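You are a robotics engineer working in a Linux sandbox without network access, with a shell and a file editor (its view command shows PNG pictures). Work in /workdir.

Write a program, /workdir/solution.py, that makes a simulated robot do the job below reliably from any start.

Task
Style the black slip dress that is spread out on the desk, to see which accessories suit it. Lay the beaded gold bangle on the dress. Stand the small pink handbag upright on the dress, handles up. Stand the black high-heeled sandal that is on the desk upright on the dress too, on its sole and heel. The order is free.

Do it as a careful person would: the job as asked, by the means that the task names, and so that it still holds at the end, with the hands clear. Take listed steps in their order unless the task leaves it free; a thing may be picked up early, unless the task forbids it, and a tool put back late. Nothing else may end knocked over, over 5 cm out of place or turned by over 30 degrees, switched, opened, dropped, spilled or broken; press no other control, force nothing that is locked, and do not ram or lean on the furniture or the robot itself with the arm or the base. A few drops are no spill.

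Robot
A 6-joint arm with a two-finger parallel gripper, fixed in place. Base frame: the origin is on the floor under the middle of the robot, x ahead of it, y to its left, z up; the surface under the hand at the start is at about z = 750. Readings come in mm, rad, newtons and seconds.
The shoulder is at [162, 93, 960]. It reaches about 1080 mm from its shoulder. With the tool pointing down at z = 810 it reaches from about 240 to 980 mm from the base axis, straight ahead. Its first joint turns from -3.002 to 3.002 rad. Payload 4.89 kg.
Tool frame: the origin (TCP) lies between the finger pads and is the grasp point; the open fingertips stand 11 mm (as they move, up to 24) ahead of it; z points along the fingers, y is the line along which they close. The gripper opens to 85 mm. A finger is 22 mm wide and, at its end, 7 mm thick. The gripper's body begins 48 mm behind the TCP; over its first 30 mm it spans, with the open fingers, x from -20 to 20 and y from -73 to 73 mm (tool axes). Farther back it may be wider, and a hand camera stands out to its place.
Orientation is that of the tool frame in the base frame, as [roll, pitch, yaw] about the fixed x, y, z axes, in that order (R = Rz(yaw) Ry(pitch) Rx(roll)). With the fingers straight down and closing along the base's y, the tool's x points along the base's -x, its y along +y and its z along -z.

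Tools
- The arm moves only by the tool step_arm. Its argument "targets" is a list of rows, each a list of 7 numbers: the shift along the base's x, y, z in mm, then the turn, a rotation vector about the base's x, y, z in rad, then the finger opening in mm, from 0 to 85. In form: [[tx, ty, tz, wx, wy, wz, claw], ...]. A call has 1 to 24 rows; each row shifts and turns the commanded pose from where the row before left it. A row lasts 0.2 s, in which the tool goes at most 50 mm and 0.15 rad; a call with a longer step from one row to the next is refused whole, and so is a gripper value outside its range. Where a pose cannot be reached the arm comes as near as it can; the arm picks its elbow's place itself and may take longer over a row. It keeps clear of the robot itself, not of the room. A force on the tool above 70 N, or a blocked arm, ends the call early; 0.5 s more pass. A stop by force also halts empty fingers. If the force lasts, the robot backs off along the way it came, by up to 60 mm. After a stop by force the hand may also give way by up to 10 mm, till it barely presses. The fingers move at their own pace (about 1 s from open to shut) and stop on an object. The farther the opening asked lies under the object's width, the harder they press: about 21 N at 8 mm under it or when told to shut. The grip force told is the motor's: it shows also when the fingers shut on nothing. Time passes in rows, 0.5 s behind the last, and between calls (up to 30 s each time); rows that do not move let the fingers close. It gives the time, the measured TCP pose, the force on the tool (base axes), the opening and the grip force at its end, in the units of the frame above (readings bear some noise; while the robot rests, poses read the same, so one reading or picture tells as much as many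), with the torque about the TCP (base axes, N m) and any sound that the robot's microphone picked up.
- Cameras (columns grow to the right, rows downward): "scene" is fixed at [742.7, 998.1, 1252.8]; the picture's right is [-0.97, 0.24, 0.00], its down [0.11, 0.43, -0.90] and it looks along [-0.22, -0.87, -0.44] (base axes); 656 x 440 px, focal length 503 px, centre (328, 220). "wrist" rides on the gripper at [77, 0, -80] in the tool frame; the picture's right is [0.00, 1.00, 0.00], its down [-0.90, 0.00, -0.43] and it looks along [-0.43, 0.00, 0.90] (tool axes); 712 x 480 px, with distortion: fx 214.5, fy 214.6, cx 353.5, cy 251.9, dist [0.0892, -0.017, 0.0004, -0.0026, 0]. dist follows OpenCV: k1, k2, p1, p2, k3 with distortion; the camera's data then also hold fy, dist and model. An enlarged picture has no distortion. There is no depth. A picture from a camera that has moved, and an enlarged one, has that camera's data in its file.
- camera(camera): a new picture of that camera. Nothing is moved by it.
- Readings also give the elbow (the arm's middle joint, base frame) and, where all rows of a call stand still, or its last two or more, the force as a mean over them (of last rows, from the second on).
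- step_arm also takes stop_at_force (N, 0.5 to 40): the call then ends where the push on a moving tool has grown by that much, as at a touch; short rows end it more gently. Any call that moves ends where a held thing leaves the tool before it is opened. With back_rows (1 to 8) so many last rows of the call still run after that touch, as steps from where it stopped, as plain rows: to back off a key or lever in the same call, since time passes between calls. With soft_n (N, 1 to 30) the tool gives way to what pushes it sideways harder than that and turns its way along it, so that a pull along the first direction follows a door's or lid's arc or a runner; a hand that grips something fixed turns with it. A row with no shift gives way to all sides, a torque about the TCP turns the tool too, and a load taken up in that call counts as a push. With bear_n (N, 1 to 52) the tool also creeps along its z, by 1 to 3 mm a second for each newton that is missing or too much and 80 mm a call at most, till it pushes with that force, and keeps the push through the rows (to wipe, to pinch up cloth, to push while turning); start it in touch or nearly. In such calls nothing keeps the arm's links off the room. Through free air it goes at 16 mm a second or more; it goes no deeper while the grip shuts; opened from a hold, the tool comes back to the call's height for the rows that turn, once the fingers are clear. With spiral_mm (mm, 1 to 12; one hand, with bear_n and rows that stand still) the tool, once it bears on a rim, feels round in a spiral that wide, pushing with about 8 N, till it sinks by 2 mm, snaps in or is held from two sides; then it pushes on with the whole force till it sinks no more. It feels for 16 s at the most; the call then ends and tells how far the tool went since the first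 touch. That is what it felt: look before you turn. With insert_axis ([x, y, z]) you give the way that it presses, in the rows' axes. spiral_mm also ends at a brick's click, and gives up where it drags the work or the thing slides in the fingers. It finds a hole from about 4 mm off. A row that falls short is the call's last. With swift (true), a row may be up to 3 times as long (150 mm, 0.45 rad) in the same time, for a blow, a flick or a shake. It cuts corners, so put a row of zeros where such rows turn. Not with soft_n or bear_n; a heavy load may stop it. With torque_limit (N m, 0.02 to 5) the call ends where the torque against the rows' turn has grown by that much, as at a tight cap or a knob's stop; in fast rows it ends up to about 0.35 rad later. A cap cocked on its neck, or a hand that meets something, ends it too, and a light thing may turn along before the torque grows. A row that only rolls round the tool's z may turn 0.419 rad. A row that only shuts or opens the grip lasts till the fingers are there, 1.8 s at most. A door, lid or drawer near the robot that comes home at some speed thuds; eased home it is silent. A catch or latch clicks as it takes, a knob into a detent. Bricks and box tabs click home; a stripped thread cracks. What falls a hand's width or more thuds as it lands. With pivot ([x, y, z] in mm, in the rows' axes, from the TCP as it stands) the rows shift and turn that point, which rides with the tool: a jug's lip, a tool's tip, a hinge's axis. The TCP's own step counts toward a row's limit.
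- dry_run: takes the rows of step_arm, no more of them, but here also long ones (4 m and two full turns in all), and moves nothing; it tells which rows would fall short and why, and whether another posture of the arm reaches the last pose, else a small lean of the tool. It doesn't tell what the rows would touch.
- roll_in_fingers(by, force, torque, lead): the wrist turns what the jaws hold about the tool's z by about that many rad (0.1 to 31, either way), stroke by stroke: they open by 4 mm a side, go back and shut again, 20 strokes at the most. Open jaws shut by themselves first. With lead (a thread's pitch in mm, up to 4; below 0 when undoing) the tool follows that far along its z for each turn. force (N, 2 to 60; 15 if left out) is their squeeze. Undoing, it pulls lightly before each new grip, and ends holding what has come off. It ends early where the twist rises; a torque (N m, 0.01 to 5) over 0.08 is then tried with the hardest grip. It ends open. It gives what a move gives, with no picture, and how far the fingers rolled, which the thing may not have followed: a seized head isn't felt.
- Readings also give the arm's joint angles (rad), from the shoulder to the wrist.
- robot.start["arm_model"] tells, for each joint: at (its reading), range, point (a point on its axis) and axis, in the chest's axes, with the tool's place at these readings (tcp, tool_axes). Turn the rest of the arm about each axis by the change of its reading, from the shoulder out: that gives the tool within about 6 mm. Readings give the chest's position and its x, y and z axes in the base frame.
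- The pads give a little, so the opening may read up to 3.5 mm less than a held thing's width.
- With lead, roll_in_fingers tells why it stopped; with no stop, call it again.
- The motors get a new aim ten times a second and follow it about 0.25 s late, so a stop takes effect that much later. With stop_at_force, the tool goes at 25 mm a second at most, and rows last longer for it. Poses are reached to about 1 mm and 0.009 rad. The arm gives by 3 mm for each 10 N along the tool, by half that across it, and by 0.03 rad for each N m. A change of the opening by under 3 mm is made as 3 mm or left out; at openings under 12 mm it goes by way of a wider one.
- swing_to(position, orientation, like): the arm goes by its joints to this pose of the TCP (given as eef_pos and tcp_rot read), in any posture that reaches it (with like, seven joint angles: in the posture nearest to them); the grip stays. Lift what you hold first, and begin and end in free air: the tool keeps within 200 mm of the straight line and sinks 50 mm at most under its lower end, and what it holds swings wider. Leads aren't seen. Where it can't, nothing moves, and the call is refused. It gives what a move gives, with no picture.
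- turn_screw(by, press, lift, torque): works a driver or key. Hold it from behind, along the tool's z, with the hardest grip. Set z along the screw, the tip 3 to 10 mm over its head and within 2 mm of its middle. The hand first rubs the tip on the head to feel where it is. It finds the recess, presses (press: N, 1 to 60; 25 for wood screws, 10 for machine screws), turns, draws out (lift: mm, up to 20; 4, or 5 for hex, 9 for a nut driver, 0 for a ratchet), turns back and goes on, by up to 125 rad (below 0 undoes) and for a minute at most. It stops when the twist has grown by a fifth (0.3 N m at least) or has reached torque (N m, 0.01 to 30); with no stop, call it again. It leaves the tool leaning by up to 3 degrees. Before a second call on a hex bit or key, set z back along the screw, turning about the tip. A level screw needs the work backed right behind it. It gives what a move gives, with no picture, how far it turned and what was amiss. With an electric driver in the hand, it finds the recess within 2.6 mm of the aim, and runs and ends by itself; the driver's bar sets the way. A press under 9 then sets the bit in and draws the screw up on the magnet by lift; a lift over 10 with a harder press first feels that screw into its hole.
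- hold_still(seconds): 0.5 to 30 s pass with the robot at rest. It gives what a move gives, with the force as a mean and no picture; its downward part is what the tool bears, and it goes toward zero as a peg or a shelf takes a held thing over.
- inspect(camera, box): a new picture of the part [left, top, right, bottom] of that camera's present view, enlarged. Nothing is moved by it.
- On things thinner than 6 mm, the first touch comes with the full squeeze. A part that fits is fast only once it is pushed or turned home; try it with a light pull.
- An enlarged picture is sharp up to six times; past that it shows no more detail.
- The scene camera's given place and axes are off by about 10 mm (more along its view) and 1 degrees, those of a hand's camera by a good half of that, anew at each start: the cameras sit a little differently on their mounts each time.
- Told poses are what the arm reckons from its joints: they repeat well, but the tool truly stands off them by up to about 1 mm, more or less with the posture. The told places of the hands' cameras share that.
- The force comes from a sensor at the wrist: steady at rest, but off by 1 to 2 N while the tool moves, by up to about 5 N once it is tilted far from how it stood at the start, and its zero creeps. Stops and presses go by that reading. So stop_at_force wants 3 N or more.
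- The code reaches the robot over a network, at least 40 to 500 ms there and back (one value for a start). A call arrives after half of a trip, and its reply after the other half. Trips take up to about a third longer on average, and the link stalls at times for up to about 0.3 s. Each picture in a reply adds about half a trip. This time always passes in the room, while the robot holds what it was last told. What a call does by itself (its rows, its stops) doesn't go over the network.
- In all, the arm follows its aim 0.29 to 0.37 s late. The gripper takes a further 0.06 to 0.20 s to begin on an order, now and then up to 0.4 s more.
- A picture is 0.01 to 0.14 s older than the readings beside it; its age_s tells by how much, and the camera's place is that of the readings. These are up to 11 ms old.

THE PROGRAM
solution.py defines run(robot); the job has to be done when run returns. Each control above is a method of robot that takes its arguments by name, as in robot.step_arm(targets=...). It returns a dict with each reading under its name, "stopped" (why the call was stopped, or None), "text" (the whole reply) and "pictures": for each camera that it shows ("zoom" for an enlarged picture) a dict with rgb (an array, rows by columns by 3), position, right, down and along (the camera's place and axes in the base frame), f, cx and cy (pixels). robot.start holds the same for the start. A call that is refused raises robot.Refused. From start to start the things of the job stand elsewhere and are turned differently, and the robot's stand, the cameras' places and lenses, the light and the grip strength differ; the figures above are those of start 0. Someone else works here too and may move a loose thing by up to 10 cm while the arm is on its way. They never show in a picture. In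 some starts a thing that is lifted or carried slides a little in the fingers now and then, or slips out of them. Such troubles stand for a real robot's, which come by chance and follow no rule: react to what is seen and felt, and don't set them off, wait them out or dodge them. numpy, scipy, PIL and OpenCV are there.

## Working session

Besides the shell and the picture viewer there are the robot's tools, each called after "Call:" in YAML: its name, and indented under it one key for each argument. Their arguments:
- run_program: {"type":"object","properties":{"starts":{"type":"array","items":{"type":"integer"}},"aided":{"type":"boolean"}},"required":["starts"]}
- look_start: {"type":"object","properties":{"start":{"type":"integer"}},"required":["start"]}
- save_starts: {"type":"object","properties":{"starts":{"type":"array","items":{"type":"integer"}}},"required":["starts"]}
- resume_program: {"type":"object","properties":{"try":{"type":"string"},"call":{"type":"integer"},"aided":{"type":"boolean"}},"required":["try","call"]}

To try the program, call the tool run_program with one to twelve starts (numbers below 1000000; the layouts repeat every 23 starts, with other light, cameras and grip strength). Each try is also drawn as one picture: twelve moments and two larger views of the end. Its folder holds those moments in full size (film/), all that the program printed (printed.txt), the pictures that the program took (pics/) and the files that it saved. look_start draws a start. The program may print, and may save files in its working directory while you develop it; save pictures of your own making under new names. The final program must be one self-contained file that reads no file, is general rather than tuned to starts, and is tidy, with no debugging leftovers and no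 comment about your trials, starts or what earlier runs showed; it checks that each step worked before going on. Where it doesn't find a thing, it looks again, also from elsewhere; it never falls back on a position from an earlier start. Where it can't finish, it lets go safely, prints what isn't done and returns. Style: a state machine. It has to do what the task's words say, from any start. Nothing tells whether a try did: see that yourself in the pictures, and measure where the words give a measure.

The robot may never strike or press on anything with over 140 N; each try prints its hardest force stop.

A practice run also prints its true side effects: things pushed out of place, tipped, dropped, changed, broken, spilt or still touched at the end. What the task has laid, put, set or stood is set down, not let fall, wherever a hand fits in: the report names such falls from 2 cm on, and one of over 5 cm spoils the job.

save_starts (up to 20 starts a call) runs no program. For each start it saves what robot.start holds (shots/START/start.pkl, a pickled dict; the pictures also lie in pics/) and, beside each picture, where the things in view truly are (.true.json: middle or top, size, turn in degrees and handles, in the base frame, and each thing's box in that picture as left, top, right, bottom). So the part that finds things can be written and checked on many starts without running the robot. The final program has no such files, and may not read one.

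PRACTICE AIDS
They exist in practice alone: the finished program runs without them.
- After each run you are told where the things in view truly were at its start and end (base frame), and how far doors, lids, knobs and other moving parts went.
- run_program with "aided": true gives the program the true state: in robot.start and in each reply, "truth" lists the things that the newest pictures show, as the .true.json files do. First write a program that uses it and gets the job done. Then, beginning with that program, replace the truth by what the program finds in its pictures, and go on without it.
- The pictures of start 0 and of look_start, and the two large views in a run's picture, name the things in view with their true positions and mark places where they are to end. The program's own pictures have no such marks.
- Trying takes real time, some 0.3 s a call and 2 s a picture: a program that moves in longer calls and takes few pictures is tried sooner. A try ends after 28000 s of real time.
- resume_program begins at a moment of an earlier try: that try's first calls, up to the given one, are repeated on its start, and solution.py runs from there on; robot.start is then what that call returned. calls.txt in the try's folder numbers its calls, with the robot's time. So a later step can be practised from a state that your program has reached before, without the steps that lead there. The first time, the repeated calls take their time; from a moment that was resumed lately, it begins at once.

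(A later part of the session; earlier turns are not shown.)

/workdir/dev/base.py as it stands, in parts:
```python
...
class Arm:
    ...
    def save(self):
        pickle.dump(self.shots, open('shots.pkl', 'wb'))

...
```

```bash
cd /workdir && ls runs/018_start12/film | head -20; sed -n 14,24p runs/018_start14/calls.txt | cut -c1-220; python3 - <<'E'
from PIL import Image, ImageDraw
for k,ss in enumerate(([12,13,14,15],[16,17,18,19],[20,21,22])):
    M=Image.new('RGB',(1280,400*len(ss)))
    for i,s in enumerate(ss):
        im=Image.open(f'runs/018_start{s}/film.png').crop((0,600,1280,1000)); ImageDraw.Draw(im).text((30,5),f'START {s}',fill=(255,0,0))
        M.paste(im,(0,400*i))
    M.save(f'v/end018_{k}.png')
E
```

```text
00_0s.png
01_12s.png
02_34s.png
03_45s.png
04_67s.png
05_81s.png
06_104s.png
07_115s.png
08_137s.png
09_153s.png
10_183s.png
11_201s.png
14 21.9 s camera
15 23.8 s step_arm
16 24.0 s camera
17 28.2 s step_arm
18 28.4 s camera
19 29.9 s hold_still
20 31.6 s step_arm
21 34.1 s step_arm
22 35.3 s hold_still
23 38.0 s step_arm
24 39.2 s hold_still
```

View /workdir/v/end018_0.png

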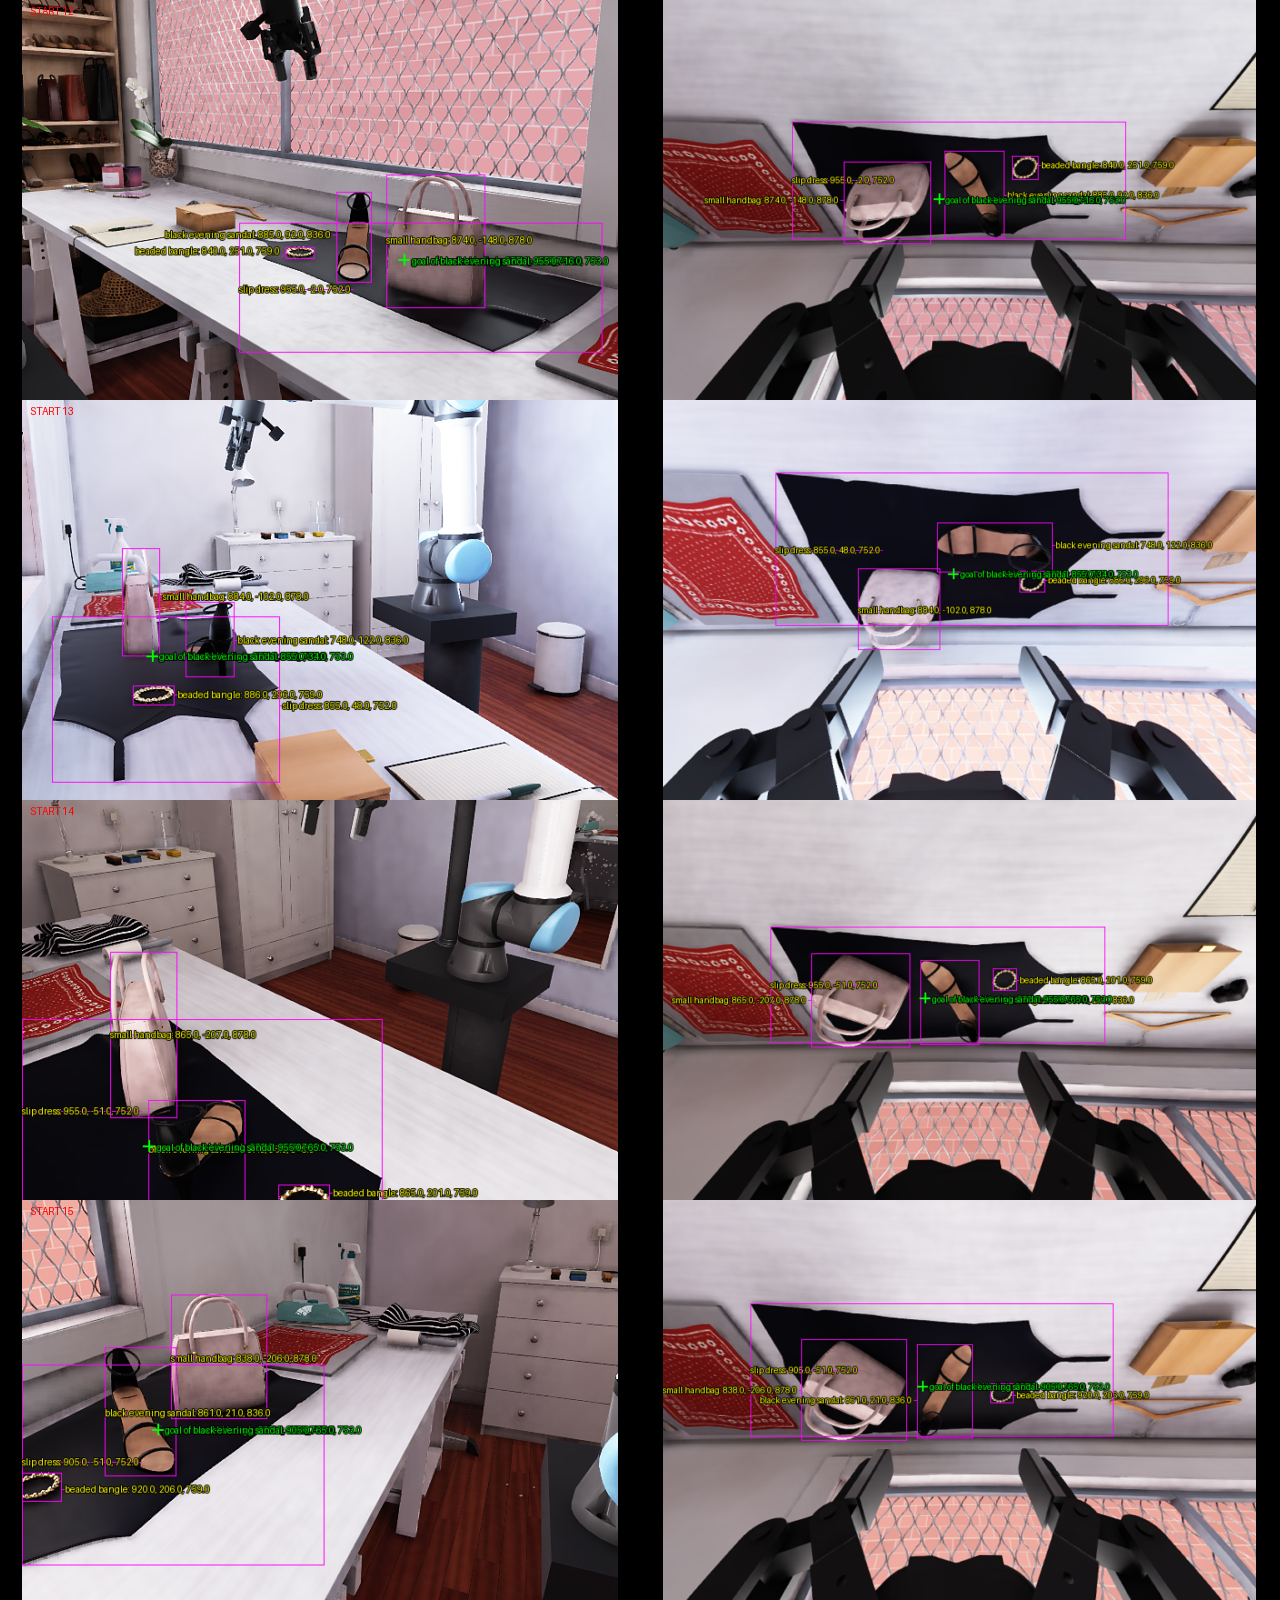

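View /workdir/v/end018_1.png

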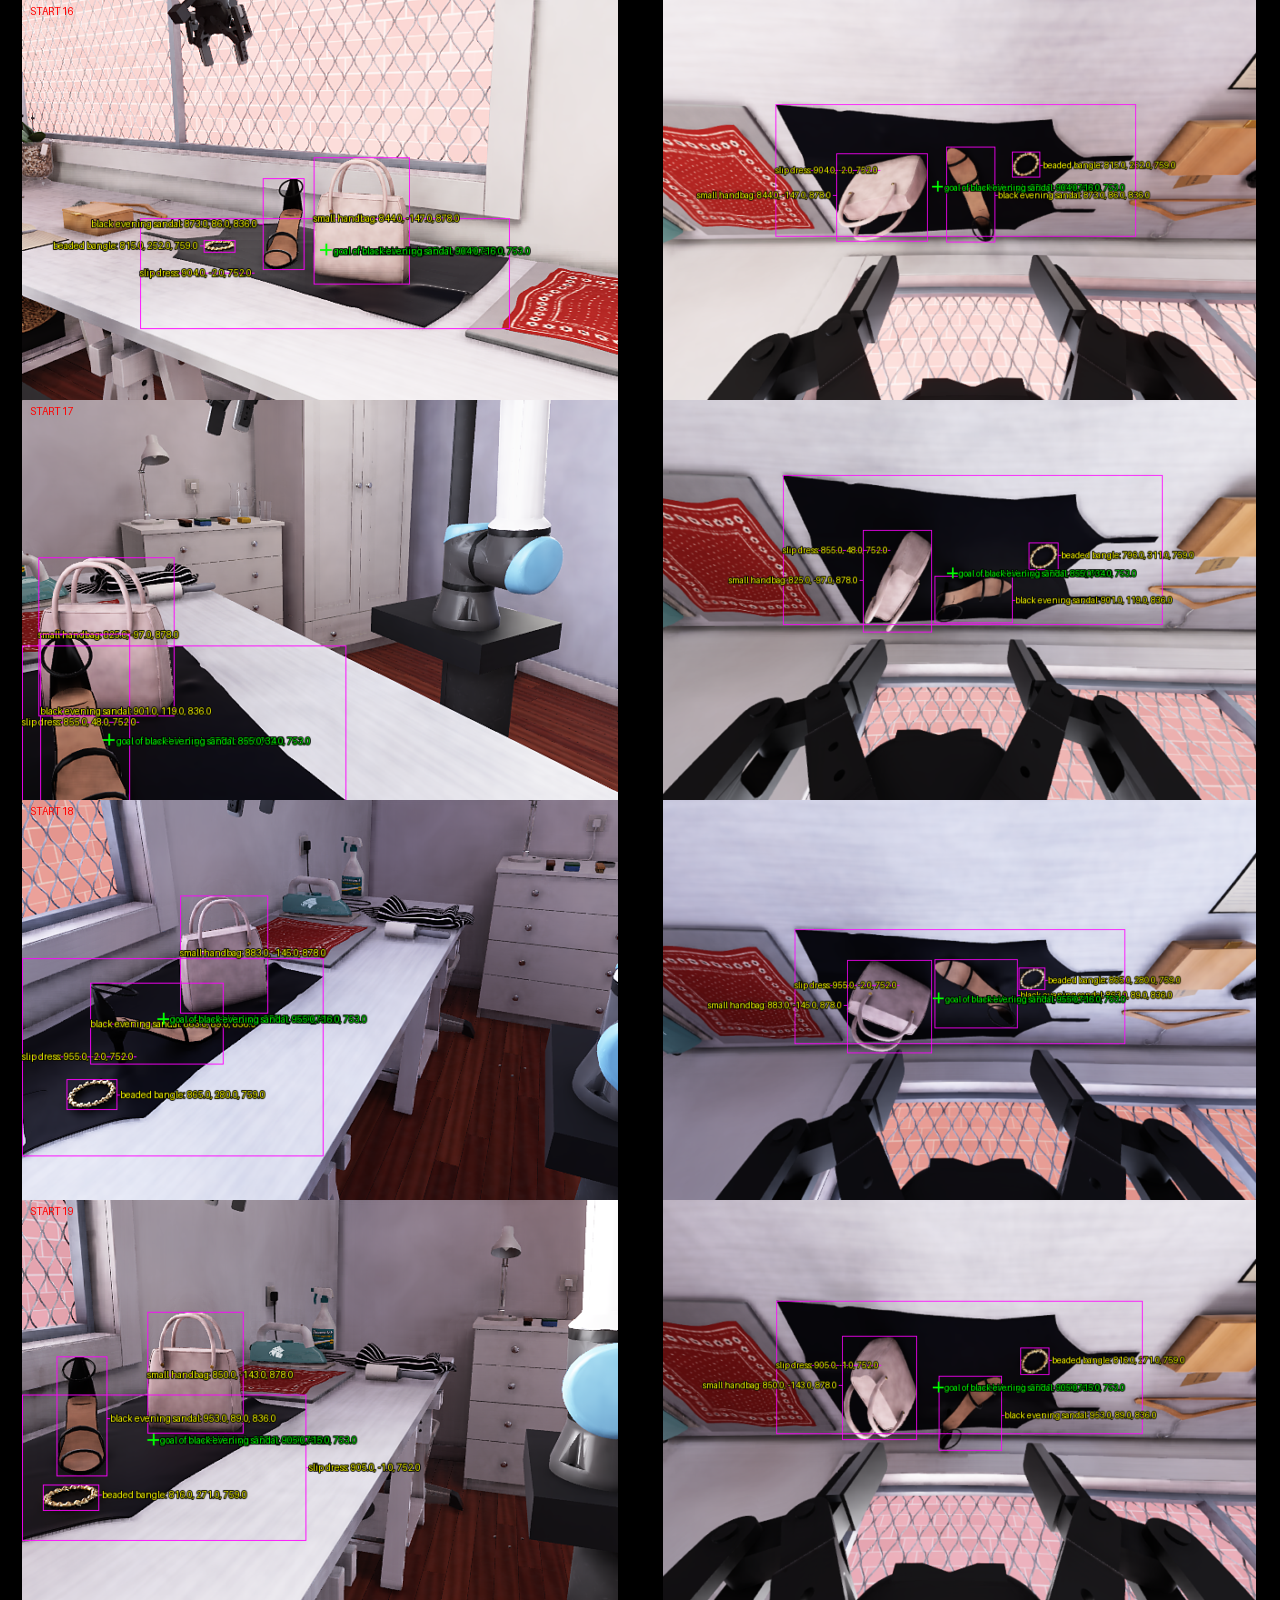

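View /workdir/v/end018_2.png

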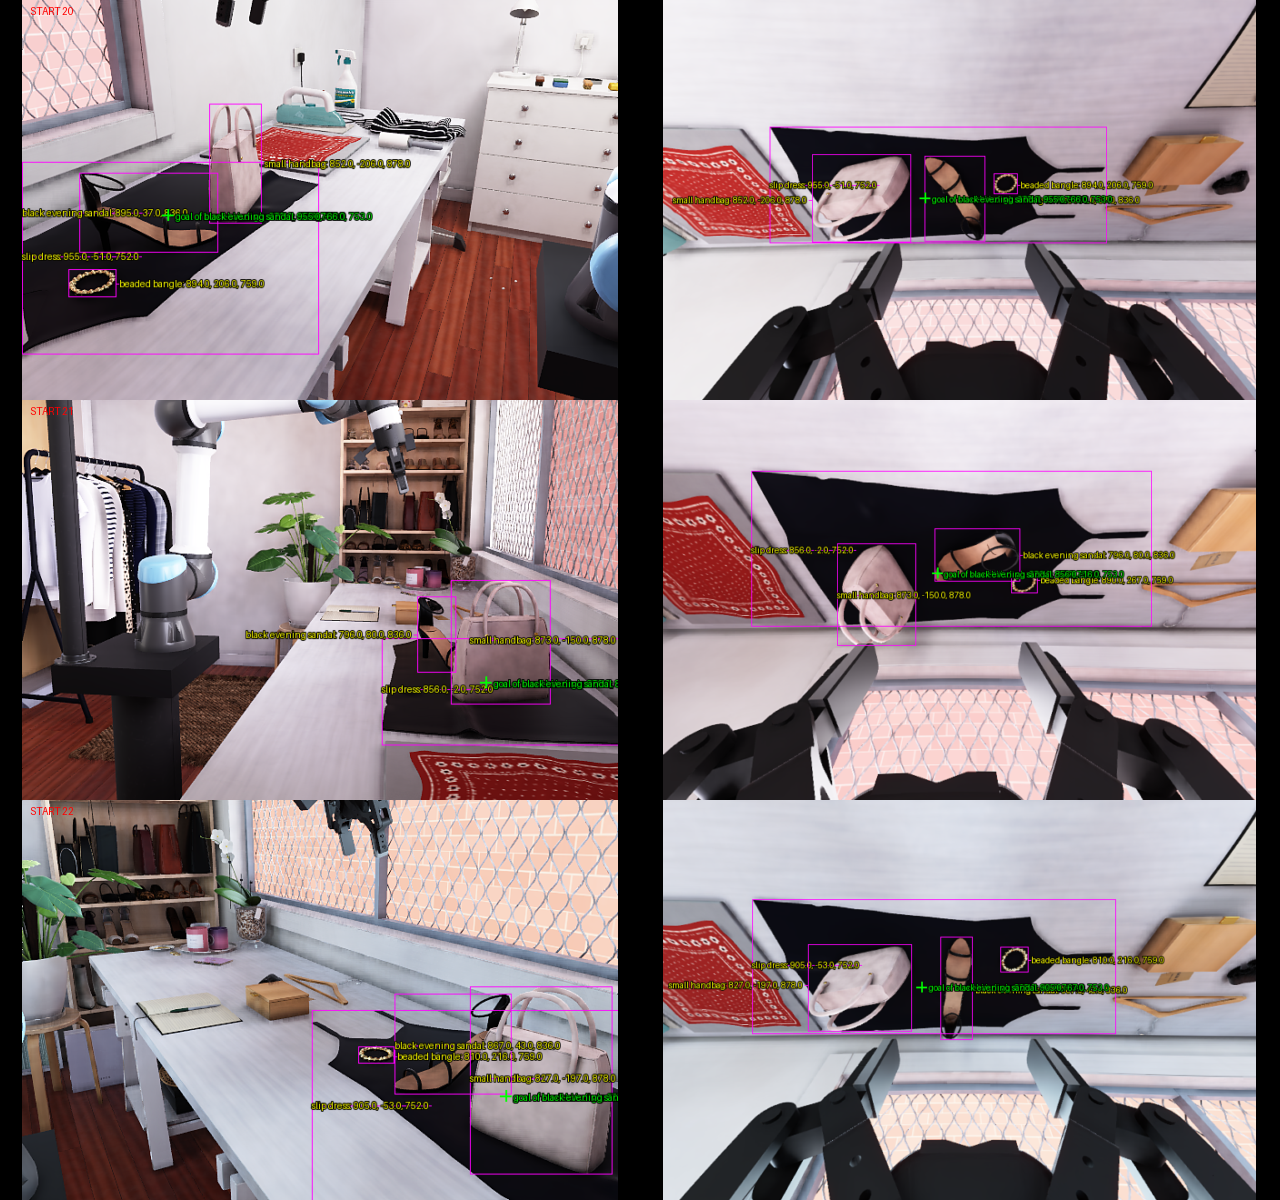

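```bash
cd /workdir && python3 - <<'E'
for s in range(12,23):
    L=[l.split() for l in open(f'runs/018_start{s}/calls.txt') if l[0].isdigit()]
    seq=''.join({'camera':'C','step_arm':'s','hold_still':'h'}.get(l[-1],'?') for l in L)
    grips=[L[i][1] for i in range(len(seq)) if seq[i:i+3]=='Chs']
    print(s,len(grips),grips,seq)
E
cat runs/018_start14/printed.txt | head; cmp solution.py runs/018_start22/solution.py && echo same
```

```text
12 3 ['32.4', '104.1', '157.6'] sCsCsCsCsCsCsCsCsChsshshshshshshshshshshshssssCsCsCsCsChsCsCsCsCsCsCsCsCsCsCssssCsCsCsCsChssssssssssssssCsCsCs
13 3 ['30.7', '107.9', '154.8'] sCsCsCsCsCsCsCsCsChsshshshshshshshshshshshshssssCsCsCsCsChsCsCsCsCsCsCsCsCssssCsCsCsCsChssssssssssssssssssCsCsCs
14 4 ['28.4', '102.7', '160.8', '193.8'] sCsCsCsCsCsCsCsCsChsshshshshshshshshshshshssssCsCsCsCsChsCsCsCsCsCsCsCsCsCsCsCsCssssCsCsCsChsCsCsCsCssssCsCsCsCsChssssssssssssCsCsCs
15 3 ['29.8', '100.6', '154.3'] sCsCsCsCsCsCsCsCsChsshshshshshshshshshshshshssssCsCsCsCsChsCsCsCsCsCsCsCsCsCsCsCsCssssCsCsCsCsChssssssssssssssssssCsCsCs
16 3 ['30.7', '102.8', '159.4'] sCsCsCsCsCsCsCsCsChsshshshshshshshshshshshssssCsCsCsCsChsCsCsCsCsCsCsCsCsCsCsCsCssssCsCsCsCsChssssssssssssCsCsCs
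17 3 ['28.6', '104.2', '167.8'] sCsCsCsCsCsCsCsCsChsshshshshshshshshshshshssssCsCsCsCsChsCsCsCsCsCsCsCsCsCsCsCsCssssCsCsCsCsChssssssssssssssssCsCsCs
18 3 ['30.2', '107.1', '162.4'] sCsCsCsCsCsCsCsCsChsshshshshshshshshshshshssssCsCsCsCsChsCsCsCsCsCsCsCsCsCsCssssCsCsCsCsChssssssssssssssCsCsCs
19 3 ['24.3', '82.9', '139.2'] sCsCsCsCsCsCsCsCsChsshshshshshshshshshssssCsCsCsCsChsCsCsCsCsCsCsCsCsCsCsCsCsCsCssssCsCsCsCsChssssssssssssssCsCsCs
20 3 ['37.3', '107.8', '168.6'] sCsCsCsCsCsCsCsCsChsshshshshshshshshshssssCsCsCsCsChsCsCsCsCsCsCsCsCsCsCssssCsCsCsCsChssssssssssssssCsCsCs
21 3 ['35.4', '120.9', '180.8'] sCsCsCsCsCsCsCsCsChsshshshshshshshshshshshshshssssCsCsCsCsChsCsCsCsCsCsCsCsCsCsCssssCsCsCsCsChssssssssssssssssssCsCsCs
22 3 ['29.8', '83.3', '134.0'] sCsCsCsCsCsCsCsCsChsshshshshshshshssssCsCsCsCsChsCsCsCsCsCsCsCsCsCsCssssCsCsCsCsChssssssssssssssCsCsCs
Done: the handbag, the sandal and the bangle are on the dress.
same
```

```bash
cd /workdir && ls runs/018_start14/pics | grep png | tr '\n' ' '; echo; sed -n 52,103p runs/018_start14/calls.txt | tr '\n' ';'; python3 - <<'E'
import glob
from PIL import Image, ImageDraw
P=sorted(glob.glob('runs/018_start14/pics/*wrist*.png'))
print(len(P))
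sel=P[14:33]
M=Image.new('RGB',(356*5,240*4))
for i,p in enumerate(sel):
    im=Image.open(p).convert('RGB').resize((356,240)); ImageDraw.Draw(im).text((5,5),p.split('/')[-1],fill=(255,0,0)); M.paste(im,(356*(i%5),240*(i//5)))
M.save('v/s14.png')
E
```

```text
000_scene.png 000_wrist.png 002_wrist.png 004_wrist.png 007_wrist.png 009_wrist.png 011_wrist.png 014_wrist.png 016_wrist.png 018_wrist.png 021_wrist.png 060_wrist.png 062_wrist.png 065_wrist.png 067_wrist.png 070_wrist.png 073_wrist.png 076_wrist.png 078_wrist.png 080_wrist.png 083_wrist.png 085_wrist.png 088_wrist.png 090_wrist.png 092_wrist.png 095_wrist.png 097_wrist.png 099_wrist.png 106_wrist.png 108_wrist.png 110_wrist.png 113_wrist.png 116_wrist.png 118_wrist.png 120_wrist.png 123_wrist.png 129_wrist.png 131_wrist.png 133_wrist.png 135_wrist.png 138_wrist.png 154_wrist.png 156_wrist.png 159_wrist.png 
52 95.9 s step_arm;53 96.1 s camera;54 102.5 s step_arm;55 102.7 s camera;56 104.1 s hold_still;57 105.8 s step_arm;58 106.2 s camera;59 108.2 s step_arm;60 108.4 s camera;61 111.0 s step_arm;62 111.3 s camera;63 113.9 s step_arm;64 114.1 s camera;65 116.8 s step_arm;66 117.0 s camera;67 119.6 s step_arm;68 119.9 s camera;69 122.5 s step_arm;70 122.7 s camera;71 125.4 s step_arm;72 125.6 s camera;73 128.5 s step_arm;74 128.7 s camera;75 131.3 s step_arm;76 131.6 s camera;77 134.2 s step_arm;78 134.4 s camera;79 137.0 s step_arm;80 137.3 s camera;81 140.7 s step_arm;82 142.4 s step_arm;83 145.3 s step_arm;84 148.3 s step_arm;85 148.6 s camera;86 151.4 s step_arm;87 151.6 s camera;88 154.0 s step_arm;89 154.2 s camera;90 160.6 s step_arm;91 160.8 s camera;92 162.3 s hold_still;93 164.1 s step_arm;94 164.3 s camera;95 166.3 s step_arm;96 166.6 s camera;97 167.8 s step_arm;98 168.0 s camera;99 169.3 s step_arm;100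 169.6 s camera;101 173.4 s step_arm;102 175.1 s step_arm;103 178.0 s step_arm;43
```

View /workdir/v/s14.png

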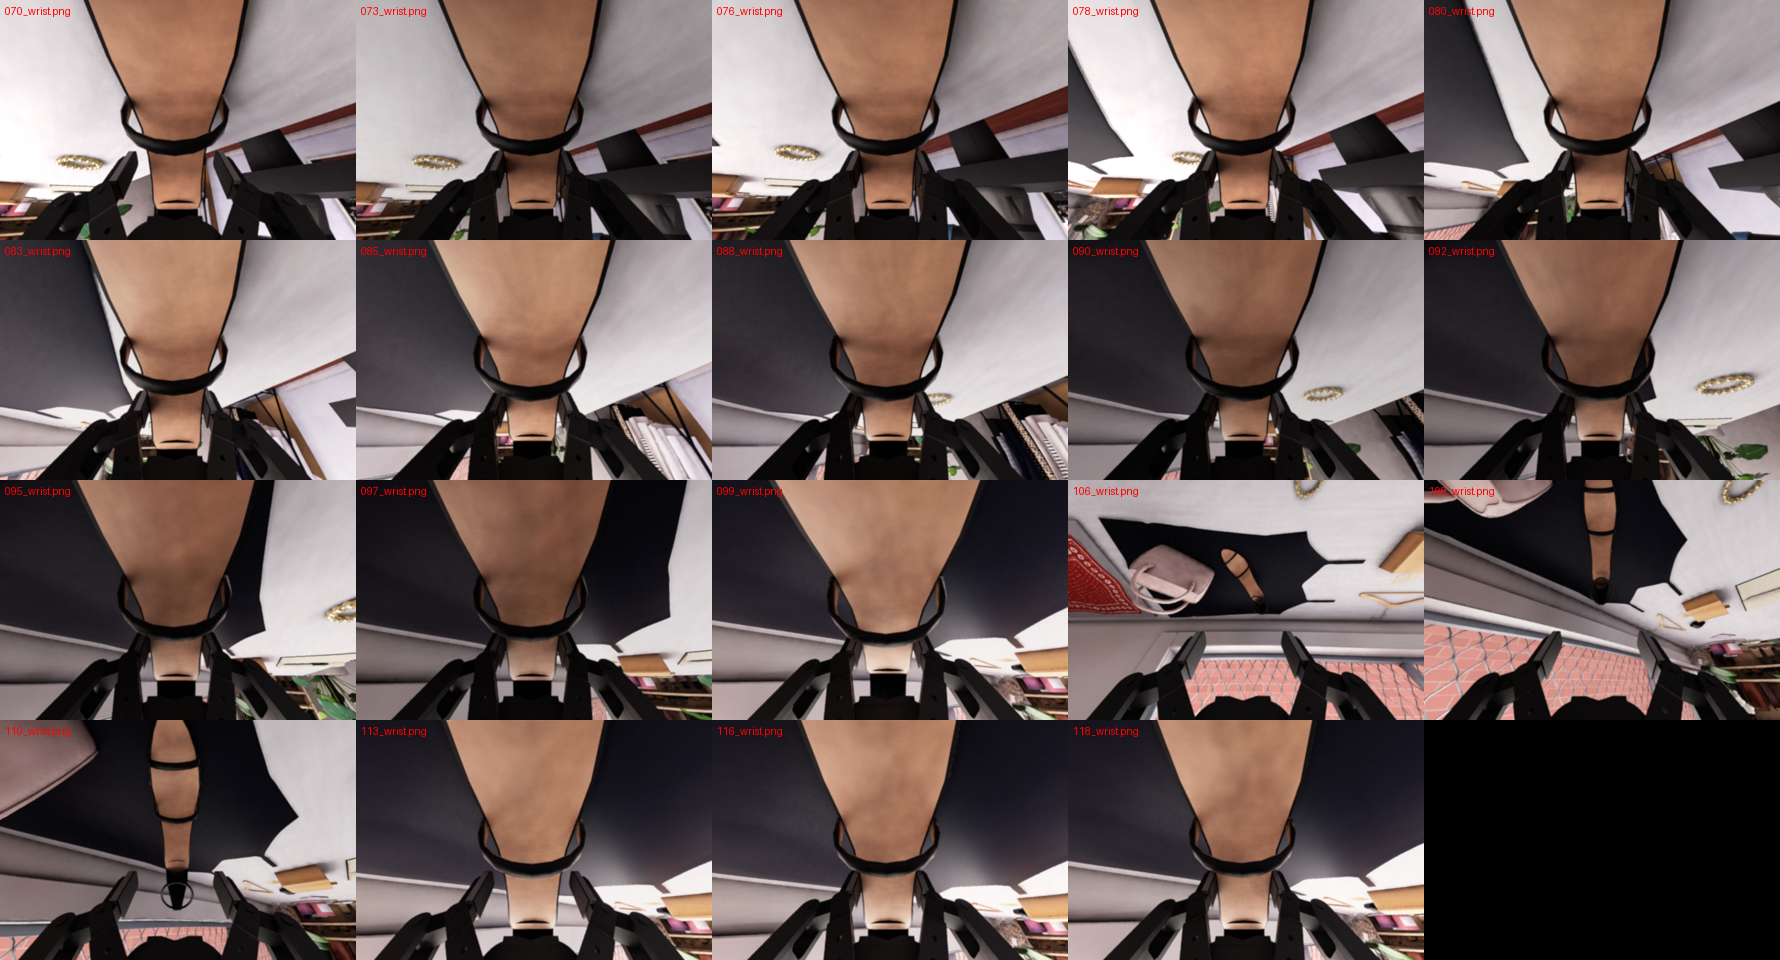

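Call:
run_program:
  starts: [35,36,37,38,39,40,41,42,43,44,45,500021]
  aided: false

```text
start 35: the program ran to its end; ended at 207 s after 110 calls; force stops 0; side effects: none; picture: runs/019_start35/film.png
truly, at the start (base frame, mm): beaded bangle middle [558.0, 248.0, 755.0], turned 81.0 degrees; slip dress middle [955.0, -1.0, 752.0], its own corners (two of the hem, then the upper outer ends) [[725.0, -373.0, 751.0], [1184.0, -374.0, 751.0], [1063.0, 549.0, 751.0], [848.0, 549.0, 751.0]], the middle of its top edge [955.0, 349.0, 751.0], 100% lying open; small handbag middle [620.0, -438.0, 876.0], turned 12.0 degrees; black evening sandal middle [596.0, -55.0, 833.0], turned -36.0 degrees
truly, at the end (base frame, mm): beaded bangle middle [866.0, 261.0, 759.0], turned 79.0 degrees; slip dress middle [955.0, -2.0, 752.0], its own corners (two of the hem, then the upper outer ends) [[725.0, -373.0, 751.0], [1184.0, -374.0, 751.0], [1063.0, 548.0, 751.0], [847.0, 546.0, 751.0]], the middle of its top edge [954.0, 349.0, 751.0], 100% lying open; small handbag middle [864.0, -152.0, 878.0], turned 11.0 degrees; black evening sandal middle [895.0, 86.0, 836.0], turned -51.0 degrees
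truly, parts that move: lint roller drum turns from 0 (shut) to 360 (open) degrees: 0 at the start, 0 to 0 on the way, 0 at the end; jewellery box lid turns from 0 (shut) to 105 (open) degrees: -0 at the start, -0 to -0 on the way, -0 at the end
Done: the handbag, the sandal and the bangle are on the dress.

start 36: the program ran to its end; ended at 232 s after 114 calls; force stops 0; side effects: none; picture: runs/019_start36/film.png
truly, at the start (base frame, mm): beaded bangle middle [460.0, 504.0, 755.0], turned -10.0 degrees; slip dress middle [855.0, 49.0, 752.0], its own corners (two of the hem, then the upper outer ends) [[625.0, -323.0, 751.0], [1084.0, -324.0, 751.0], [963.0, 599.0, 751.0], [748.0, 599.0, 751.0]], the middle of its top edge [855.0, 399.0, 751.0], 100% lying open; small handbag middle [409.0, -178.0, 876.0], turned 176.0 degrees; black evening sandal middle [505.0, 78.0, 833.0], turned 36.0 degrees
truly, at the end (base frame, mm): beaded bangle middle [881.0, 311.0, 759.0], turned -19.0 degrees; slip dress middle [854.0, 49.0, 752.0], its own corners (two of the hem, then the upper outer ends) [[626.0, -323.0, 751.0], [1084.0, -324.0, 751.0], [963.0, 598.0, 751.0], [747.0, 596.0, 751.0]], the middle of its top edge [854.0, 398.0, 751.0], 100% lying open; small handbag middle [820.0, -94.0, 878.0], turned 176.0 degrees; black evening sandal middle [759.0, 145.0, 836.0], turned -25.0 degrees
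truly, parts that move: jewellery box lid turns from 0 (shut) to 105 (open) degrees: -0 at the start, -0 to -0 on the way, -0 at the end; notebook cover turns from 178 (shut) to 0 (open) degrees: 0 at the start, 0 to 0 on the way, 0 at the end
Done: the handbag, the sandal and the bangle are on the dress.

start 37: the program ran to its end; ended at 218 s after 112 calls; force stops 0; side effects: none; picture: runs/019_start37/film.png
truly, at the start (base frame, mm): beaded bangle middle [635.0, 197.0, 755.0], turned 13.0 degrees; slip dress middle [955.0, -51.0, 752.0], its own corners (two of the hem, then the upper outer ends) [[725.0, -423.0, 751.0], [1184.0, -424.0, 751.0], [1063.0, 499.0, 751.0], [848.0, 499.0, 751.0]], the middle of its top edge [955.0, 299.0, 751.0], 100% lying open; small handbag middle [563.0, -530.0, 876.0], turned -61.0 degrees; black evening sandal middle [582.0, -59.0, 833.0], turned 40.0 degrees
truly, at the end (base frame, mm): beaded bangle middle [866.0, 242.0, 759.0], turned -14.0 degrees; slip dress middle [954.0, -52.0, 752.0], its own corners (two of the hem, then the upper outer ends) [[724.0, -426.0, 751.0], [1184.0, -424.0, 751.0], [1063.0, 499.0, 751.0], [847.0, 497.0, 751.0]], the middle of its top edge [954.0, 299.0, 751.0], 100% lying open; small handbag middle [866.0, -189.0, 878.0], turned -46.0 degrees; black evening sandal middle [864.0, 44.0, 836.0], turned -21.0 degrees
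truly, parts that move: lint roller drum turns from 0 (shut) to 360 (open) degrees: 0 at the start, 0 to 0 on the way, 0 at the end
Done: the handbag, the sandal and the bangle are on the dress.

start 38: the program ran to its end; ended at 209 s after 122 calls; force stops 0; side effects: none; picture: runs/019_start38/film.png
truly, at the start (base frame, mm): beaded bangle middle [462.0, 166.0, 755.0], turned -119.0 degrees; slip dress middle [905.0, -51.0, 752.0], its own corners (two of the hem, then the upper outer ends) [[675.0, -423.0, 751.0], [1134.0, -424.0, 751.0], [1013.0, 499.0, 751.0], [798.0, 499.0, 751.0]], the middle of its top edge [905.0, 299.0, 751.0], 100% lying open; small handbag middle [528.0, -516.0, 876.0], turned 139.0 degrees; black evening sandal middle [501.0, -53.0, 833.0], turned -127.0 degrees
truly, at the end (base frame, mm): beaded bangle middle [914.0, 200.0, 759.0], turned -119.0 degrees; slip dress middle [905.0, -50.0, 752.0], its own corners (two of the hem, then the upper outer ends) [[676.0, -423.0, 751.0], [1134.0, -423.0, 751.0], [1013.0, 499.0, 751.0], [798.0, 499.0, 751.0]], the middle of its top edge [905.0, 299.0, 751.0], 100% lying open; small handbag middle [863.0, -211.0, 878.0], turned 138.0 degrees; black evening sandal middle [926.0, 26.0, 836.0], turned -127.0 degrees
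truly, parts that move: lint roller drum turns from 0 (shut) to 360 (open) degrees: 0 at the start, 0 to 0 on the way, 0 at the end
Done: the handbag, the sandal and the bangle are on the dress.

start 39: the program ran to its end; ended at 194 s after 114 calls; force stops 0; side effects: none; picture: runs/019_start39/film.png
truly, at the start (base frame, mm): beaded bangle middle [576.0, 313.0, 755.0], turned 100.0 degrees; slip dress middle [905.0, -1.0, 752.0], its own corners (two of the hem, then the upper outer ends) [[675.0, -373.0, 751.0], [1134.0, -374.0, 751.0], [1013.0, 549.0, 751.0], [798.0, 549.0, 751.0]], the middle of its top edge [905.0, 349.0, 751.0], 100% lying open; small handbag middle [556.0, -484.0, 876.0], turned 14.0 degrees; black evening sandal middle [543.0, -65.0, 833.0], turned -33.0 degrees
truly, at the end (base frame, mm): beaded bangle middle [849.0, 262.0, 759.0], turned 95.0 degrees; slip dress middle [905.0, -1.0, 752.0], its own corners (two of the hem, then the upper outer ends) [[675.0, -373.0, 751.0], [1134.0, -374.0, 751.0], [1013.0, 549.0, 751.0], [798.0, 549.0, 751.0]], the middle of its top edge [905.0, 349.0, 751.0], 100% lying open; small handbag middle [873.0, -150.0, 878.0], turned 17.0 degrees; black evening sandal middle [833.0, 80.0, 836.0], turned -48.0 degrees
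truly, parts that move: lint roller drum turns from 0 (shut) to 360 (open) degrees: 0 at the start, 0 to 0 on the way, 0 at the end; jewellery box lid turns from 0 (shut) to 105 (open) degrees: -0 at the start, -0 to -0 on the way, -0 at the end
Done: the handbag, the sandal and the bangle are on the dress.

start 40: the program ran to its end; ended at 236 s after 114 calls; force stops 0; side effects: none; picture: runs/019_start40/film.png
truly, at the start (base frame, mm): beaded bangle middle [386.0, 291.0, 755.0], turned -174.0 degrees; slip dress middle [855.0, 49.0, 752.0], its own corners (two of the hem, then the upper outer ends) [[625.0, -323.0, 751.0], [1084.0, -324.0, 751.0], [963.0, 599.0, 751.0], [748.0, 599.0, 751.0]], the middle of its top edge [855.0, 399.0, 751.0], 100% lying open; small handbag middle [438.0, -247.0, 876.0], turned 54.0 degrees; black evening sandal middle [530.0, 272.0, 833.0], turned 162.0 degrees
truly, at the end (base frame, mm): beaded bangle middle [755.0, 316.0, 759.0], turned -172.0 degrees; slip dress middle [855.0, 49.0, 752.0], its own corners (two of the hem, then the upper outer ends) [[625.0, -323.0, 751.0], [1084.0, -324.0, 751.0], [963.0, 599.0, 751.0], [748.0, 599.0, 751.0]], the middle of its top edge [855.0, 399.0, 751.0], 100% lying open; small handbag middle [811.0, -94.0, 878.0], turned 54.0 degrees; black evening sandal middle [861.0, 143.0, 836.0], turned 177.0 degrees
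Done: the handbag, the sandal and the bangle are on the dress.

start 41: the program ran to its end; ended at 197 s after 112 calls; force stops 0; side effects: none; picture: runs/019_start41/film.png
truly, at the start (base frame, mm): beaded bangle middle [518.0, 259.0, 755.0], turned 136.0 degrees; slip dress middle [955.0, -1.0, 752.0], its own corners (two of the hem, then the upper outer ends) [[725.0, -373.0, 751.0], [1184.0, -374.0, 751.0], [1063.0, 549.0, 751.0], [848.0, 549.0, 751.0]], the middle of its top edge [955.0, 349.0, 751.0], 100% lying open; small handbag middle [540.0, -416.0, 876.0], turned -34.0 degrees; black evening sandal middle [549.0, -8.0, 833.0], turned -9.0 degrees
truly, at the end (base frame, mm): beaded bangle middle [880.0, 296.0, 759.0], turned 130.0 degrees; slip dress middle [955.0, -1.0, 752.0], its own corners (two of the hem, then the upper outer ends) [[725.0, -373.0, 751.0], [1184.0, -374.0, 751.0], [1063.0, 549.0, 751.0], [847.0, 549.0, 751.0]], the middle of its top edge [955.0, 349.0, 751.0], 100% lying open; small handbag middle [880.0, -145.0, 878.0], turned -35.0 degrees; black evening sandal middle [866.0, 93.0, 836.0], turned -23.0 degrees
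truly, parts that move: jewellery box lid turns from 0 (shut) to 105 (open) degrees: -0 at the start, -0 to -0 on the way, -0 at the end
Done: the handbag, the sandal and the bangle are on the dress.

start 42: the program ran to its end; ended at 203 s after 112 calls; force stops 0; side effects: none; picture: runs/019_start42/film.png
truly, at the start (base frame, mm): beaded bangle middle [536.0, 353.0, 755.0], turned -87.0 degrees; slip dress middle [905.0, -1.0, 752.0], its own corners (two of the hem, then the upper outer ends) [[675.0, -373.0, 751.0], [1134.0, -374.0, 751.0], [1013.0, 549.0, 751.0], [798.0, 549.0, 751.0]], the middle of its top edge [905.0, 349.0, 751.0], 100% lying open; small handbag middle [505.0, -148.0, 876.0], turned -81.0 degrees; black evening sandal middle [484.0, 69.0, 833.0], turned -144.0 degrees
truly, at the end (base frame, mm): beaded bangle middle [890.0, 260.0, 759.0], turned -92.0 degrees; slip dress middle [905.0, -1.0, 752.0], its own corners (two of the hem, then the upper outer ends) [[675.0, -373.0, 751.0], [1134.0, -374.0, 751.0], [1013.0, 549.0, 751.0], [797.0, 549.0, 751.0]], the middle of its top edge [905.0, 349.0, 751.0], 100% lying open; small handbag middle [855.0, -157.0, 878.0], turned -80.0 degrees; black evening sandal middle [849.0, 81.0, 836.0], turned -144.0 degrees
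truly, parts that move: jewellery box lid turns from 0 (shut) to 105 (open) degrees: -0 at the start, -0 to -0 on the way, -0 at the end
Done: the handbag, the sandal and the bangle are on the dress.

start 43: the program ran to its end; ended at 210 s after 106 calls; force stops 0; side effects: none; picture: runs/019_start43/film.png
truly, at the start (base frame, mm): beaded bangle middle [622.0, 293.0, 755.0], turned 18.0 degrees; slip dress middle [955.0, -51.0, 752.0], its own corners (two of the hem, then the upper outer ends) [[725.0, -423.0, 751.0], [1184.0, -424.0, 751.0], [1063.0, 499.0, 751.0], [848.0, 499.0, 751.0]], the middle of its top edge [955.0, 299.0, 751.0], 100% lying open; small handbag middle [537.0, -273.0, 876.0], turned -167.0 degrees; black evening sandal middle [550.0, 6.0, 833.0], turned -67.0 degrees
truly, at the end (base frame, mm): beaded bangle middle [891.0, 207.0, 759.0], turned 22.0 degrees; slip dress middle [954.0, -51.0, 752.0], its own corners (two of the hem, then the upper outer ends) [[722.0, -418.0, 751.0], [1184.0, -424.0, 751.0], [1063.0, 499.0, 751.0], [847.0, 498.0, 751.0]], the middle of its top edge [954.0, 299.0, 751.0], 100% lying open; small handbag middle [850.0, -218.0, 878.0], turned -168.0 degrees; black evening sandal middle [907.0, 26.0, 836.0], turned -66.0 degrees
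truly, parts that move: jewellery box lid turns from 0 (shut) to 105 (open) degrees: -0 at the start, -0 to -0 on the way, -0 at the end
Done: the handbag, the sandal and the bangle are on the dress.

start 44: the program ran to its end; ended at 212 s after 118 calls; force stops 0; side effects: none; picture: runs/019_start44/film.png
truly, at the start (base frame, mm): beaded bangle middle [414.0, 363.0, 755.0], turned -119.0 degrees; slip dress middle [855.0, -1.0, 752.0], its own corners (two of the hem, then the upper outer ends) [[625.0, -373.0, 751.0], [1084.0, -374.0, 751.0], [963.0, 549.0, 751.0], [748.0, 549.0, 751.0]], the middle of its top edge [855.0, 349.0, 751.0], 100% lying open; small handbag middle [444.0, -407.0, 876.0], turned 108.0 degrees; black evening sandal middle [497.0, -83.0, 833.0], turned 38.0 degrees
truly, at the end (base frame, mm): beaded bangle middle [879.0, 257.0, 759.0], turned -121.0 degrees; slip dress middle [856.0, -1.0, 752.0], its own corners (two of the hem, then the upper outer ends) [[625.0, -373.0, 751.0], [1087.0, -373.0, 751.0], [963.0, 549.0, 751.0], [748.0, 549.0, 751.0]], the middle of its top edge [855.0, 349.0, 751.0], 100% lying open; small handbag middle [835.0, -165.0, 878.0], turned 108.0 degrees; black evening sandal middle [775.0, 59.0, 836.0], turned 22.0 degrees
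truly, parts that move: jewellery box lid turns from 0 (shut) to 105 (open) degrees: -0 at the start, -0 to -0 on the way, -0 at the end
Done: the handbag, the sandal and the bangle are on the dress.

start 45: the program ran to its end; ended at 176 s after 108 calls; force stops 0; side effects: none; picture: runs/019_start45/film.png
truly, at the start (base frame, mm): beaded bangle middle [527.0, 168.0, 755.0], turned -168.0 degrees; slip dress middle [905.0, -51.0, 752.0], its own corners (two of the hem, then the upper outer ends) [[675.0, -423.0, 751.0], [1134.0, -424.0, 751.0], [1013.0, 499.0, 751.0], [798.0, 499.0, 751.0]], the middle of its top edge [905.0, 299.0, 751.0], 100% lying open; small handbag middle [600.0, -214.0, 876.0], turned 11.0 degrees; black evening sandal middle [531.0, -36.0, 833.0], turned -100.0 degrees
truly, at the end (base frame, mm): beaded bangle middle [839.0, 212.0, 759.0], turned -165.0 degrees; slip dress middle [905.0, -52.0, 752.0], its own corners (two of the hem, then the upper outer ends) [[675.0, -423.0, 751.0], [1134.0, -424.0, 751.0], [1013.0, 498.0, 751.0], [797.0, 497.0, 751.0]], the middle of its top edge [904.0, 298.0, 751.0], 100% lying open; small handbag middle [869.0, -196.0, 878.0], turned 12.0 degrees; black evening sandal middle [901.0, 37.0, 836.0], turned -101.0 degrees
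Done: the handbag, the sandal and the bangle are on the dress.

start 500021: the program ran to its end; ended at 204 s after 113 calls; force stops 0; side effects: none; picture: runs/019_start500021/film.png
truly, at the start (base frame, mm): beaded bangle middle [582.0, 98.0, 755.0], turned 87.0 degrees; slip dress middle [905.0, 49.0, 752.0], its own corners (two of the hem, then the upper outer ends) [[675.0, -323.0, 751.0], [1134.0, -324.0, 751.0], [1013.0, 599.0, 751.0], [798.0, 599.0, 751.0]], the middle of its top edge [905.0, 399.0, 751.0], 100% lying open; small handbag middle [531.0, -85.0, 876.0], turned 129.0 degrees; black evening sandal middle [441.0, 191.0, 833.0], turned -1.0 degrees
truly, at the end (base frame, mm): beaded bangle middle [825.0, 350.0, 759.0], turned 77.0 degrees; slip dress middle [905.0, 49.0, 752.0], its own corners (two of the hem, then the upper outer ends) [[676.0, -323.0, 751.0], [1134.0, -324.0, 751.0], [1013.0, 599.0, 751.0], [797.0, 599.0, 751.0]], the middle of its top edge [905.0, 399.0, 751.0], 100% lying open; small handbag middle [823.0, -97.0, 878.0], turned 131.0 degrees; black evening sandal middle [810.0, 141.0, 836.0], turned -17.0 degrees
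truly, parts that move: jewellery box lid turns from 0 (shut) to 105 (open) degrees: -0 at the start, -0 to -0 on the way, -0 at the end
Done: the handbag, the sandal and the bangle are on the dress.
```

```bash
cd /workdir && python3 - <<'E'
from PIL import Image, ImageDraw
S=list(range(35,46))+[500021]
M=Image.new('RGB',(600*3,400*4))
for i,s in enumerate(S):
    L=[l.split() for l in open(f'runs/019_start{s}/calls.txt') if l[0].isdigit()]
    seq=''.join({'camera':'C','step_arm':'s','hold_still':'h'}.get(l[-1],'?') for l in L)
    print(s,'grips',seq.count('Chs'),seq)
    im=Image.open(f'runs/019_start{s}/film.png').crop((660,600,1260,1000)); ImageDraw.Draw(im).text((10,5),f'START {s}',fill=(255,0,0))
    M.paste(im,(600*(i%3),400*(i//3)))
M.save('v/end019.png')
E
cmp solution.py runs/019_start45/solution.py && echo same; tail -5 solution.py
```

```text
35 grips 3 sCsCsCsCsCsCsCsCsChsshshshshshshshshshshshssssCsCsCsCsChsCsCsCsCsCsCsCsCsCsCssssCsCsCsCsChssssssssssssssCsCsCs
36 grips 3 sCsCsCsCsCsCsCsCsChsshshshshshshshshshshshssssCsCsCsCsChsCsCsCsCsCsCsCsCsCsCssssCsCsCsCsChssssssssssssssssssCsCsCs
37 grips 3 sCsCsCsCsCsCsCsCsChsshshshshshshshshshshshshshssssCsCsCsCsChsCsCsCsCsCsCsCsCsCsCssssCsCsCsCsChssssssssssssCsCsCs
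38 grips 3 sCsCsCsCsCsCsCsCsChsshshshshshshshshshshshshshssssCsCsCsCsChsCsCsCsCsCsCsCsCsCsCsCsCssssCsCsCsCsChssssssssssssssssssCsCsCs
39 grips 3 sCsCsCsCsCsCsCsCsChsshshshshshshshshshshshshshssssCsCsCsCsChsCsCsCsCsCsCsCsCsCsCssssCsCsCsCsChssssssssssssssCsCsCs
40 grips 3 sCsCsCsCsCsCsCsCsChsshshshshshshshshshshshssssCsCsCsCsChsCsCsCsCsCsCsCsCsCsCsCssssCsCsCsCsChssssssssssssssssCsCsCs
41 grips 3 sCsCsCsCsCsCsCsCsChsshshshshshshshshshshshssssCsCsCsCsChsCsCsCsCsCsCsCsCsCsCssssCsCsCsCsChssssssssssssssssCsCsCs
42 grips 3 sCsCsCsCsCsCsCsCsChsshshshshshshshshshssssCsCsCsCsChsCsCsCsCsCsCsCsCsCsCsCsCssssCsCsCsCsChssssssssssssssssCsCsCs
43 grips 3 sCsCsCsCsCsCsCsCsChsshshshshshshshshshssssCsCsCsCsChsCsCsCsCsCsCsCsCsCsCssssCsCsCsCsChssssssssssssssCsCsCs
44 grips 3 sCsCsCsCsCsCsCsCsChsshshshshshshshshshshshshshssssCsCsCsCsChsCsCsCsCsCsCsCsCsCsCssssCsCsCsCsChssssssssssssssssssCsCsCs
45 grips 3 sCsCsCsCsCsCsCsCsChsshshshshshshshshssssCsCsCsCsChsCsCsCsCsCsCsCsCsCsCsCsCssssCsCsCsCsChssssssssssssssCsCsCs
500021 grips 3 sCsCsCsCsCsCsCsCsChsshshshshshshshshshssssCsCsCsCsChsCsCsCsCsCsCsCsCsCsCsCsCsCssssCsCsCsCsChsssssssssssssssCsCsCs
same
            print("Done: the handbag, the sandal and the bangle are on the dress.")


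def run(robot):
    Job(robot).run()
```

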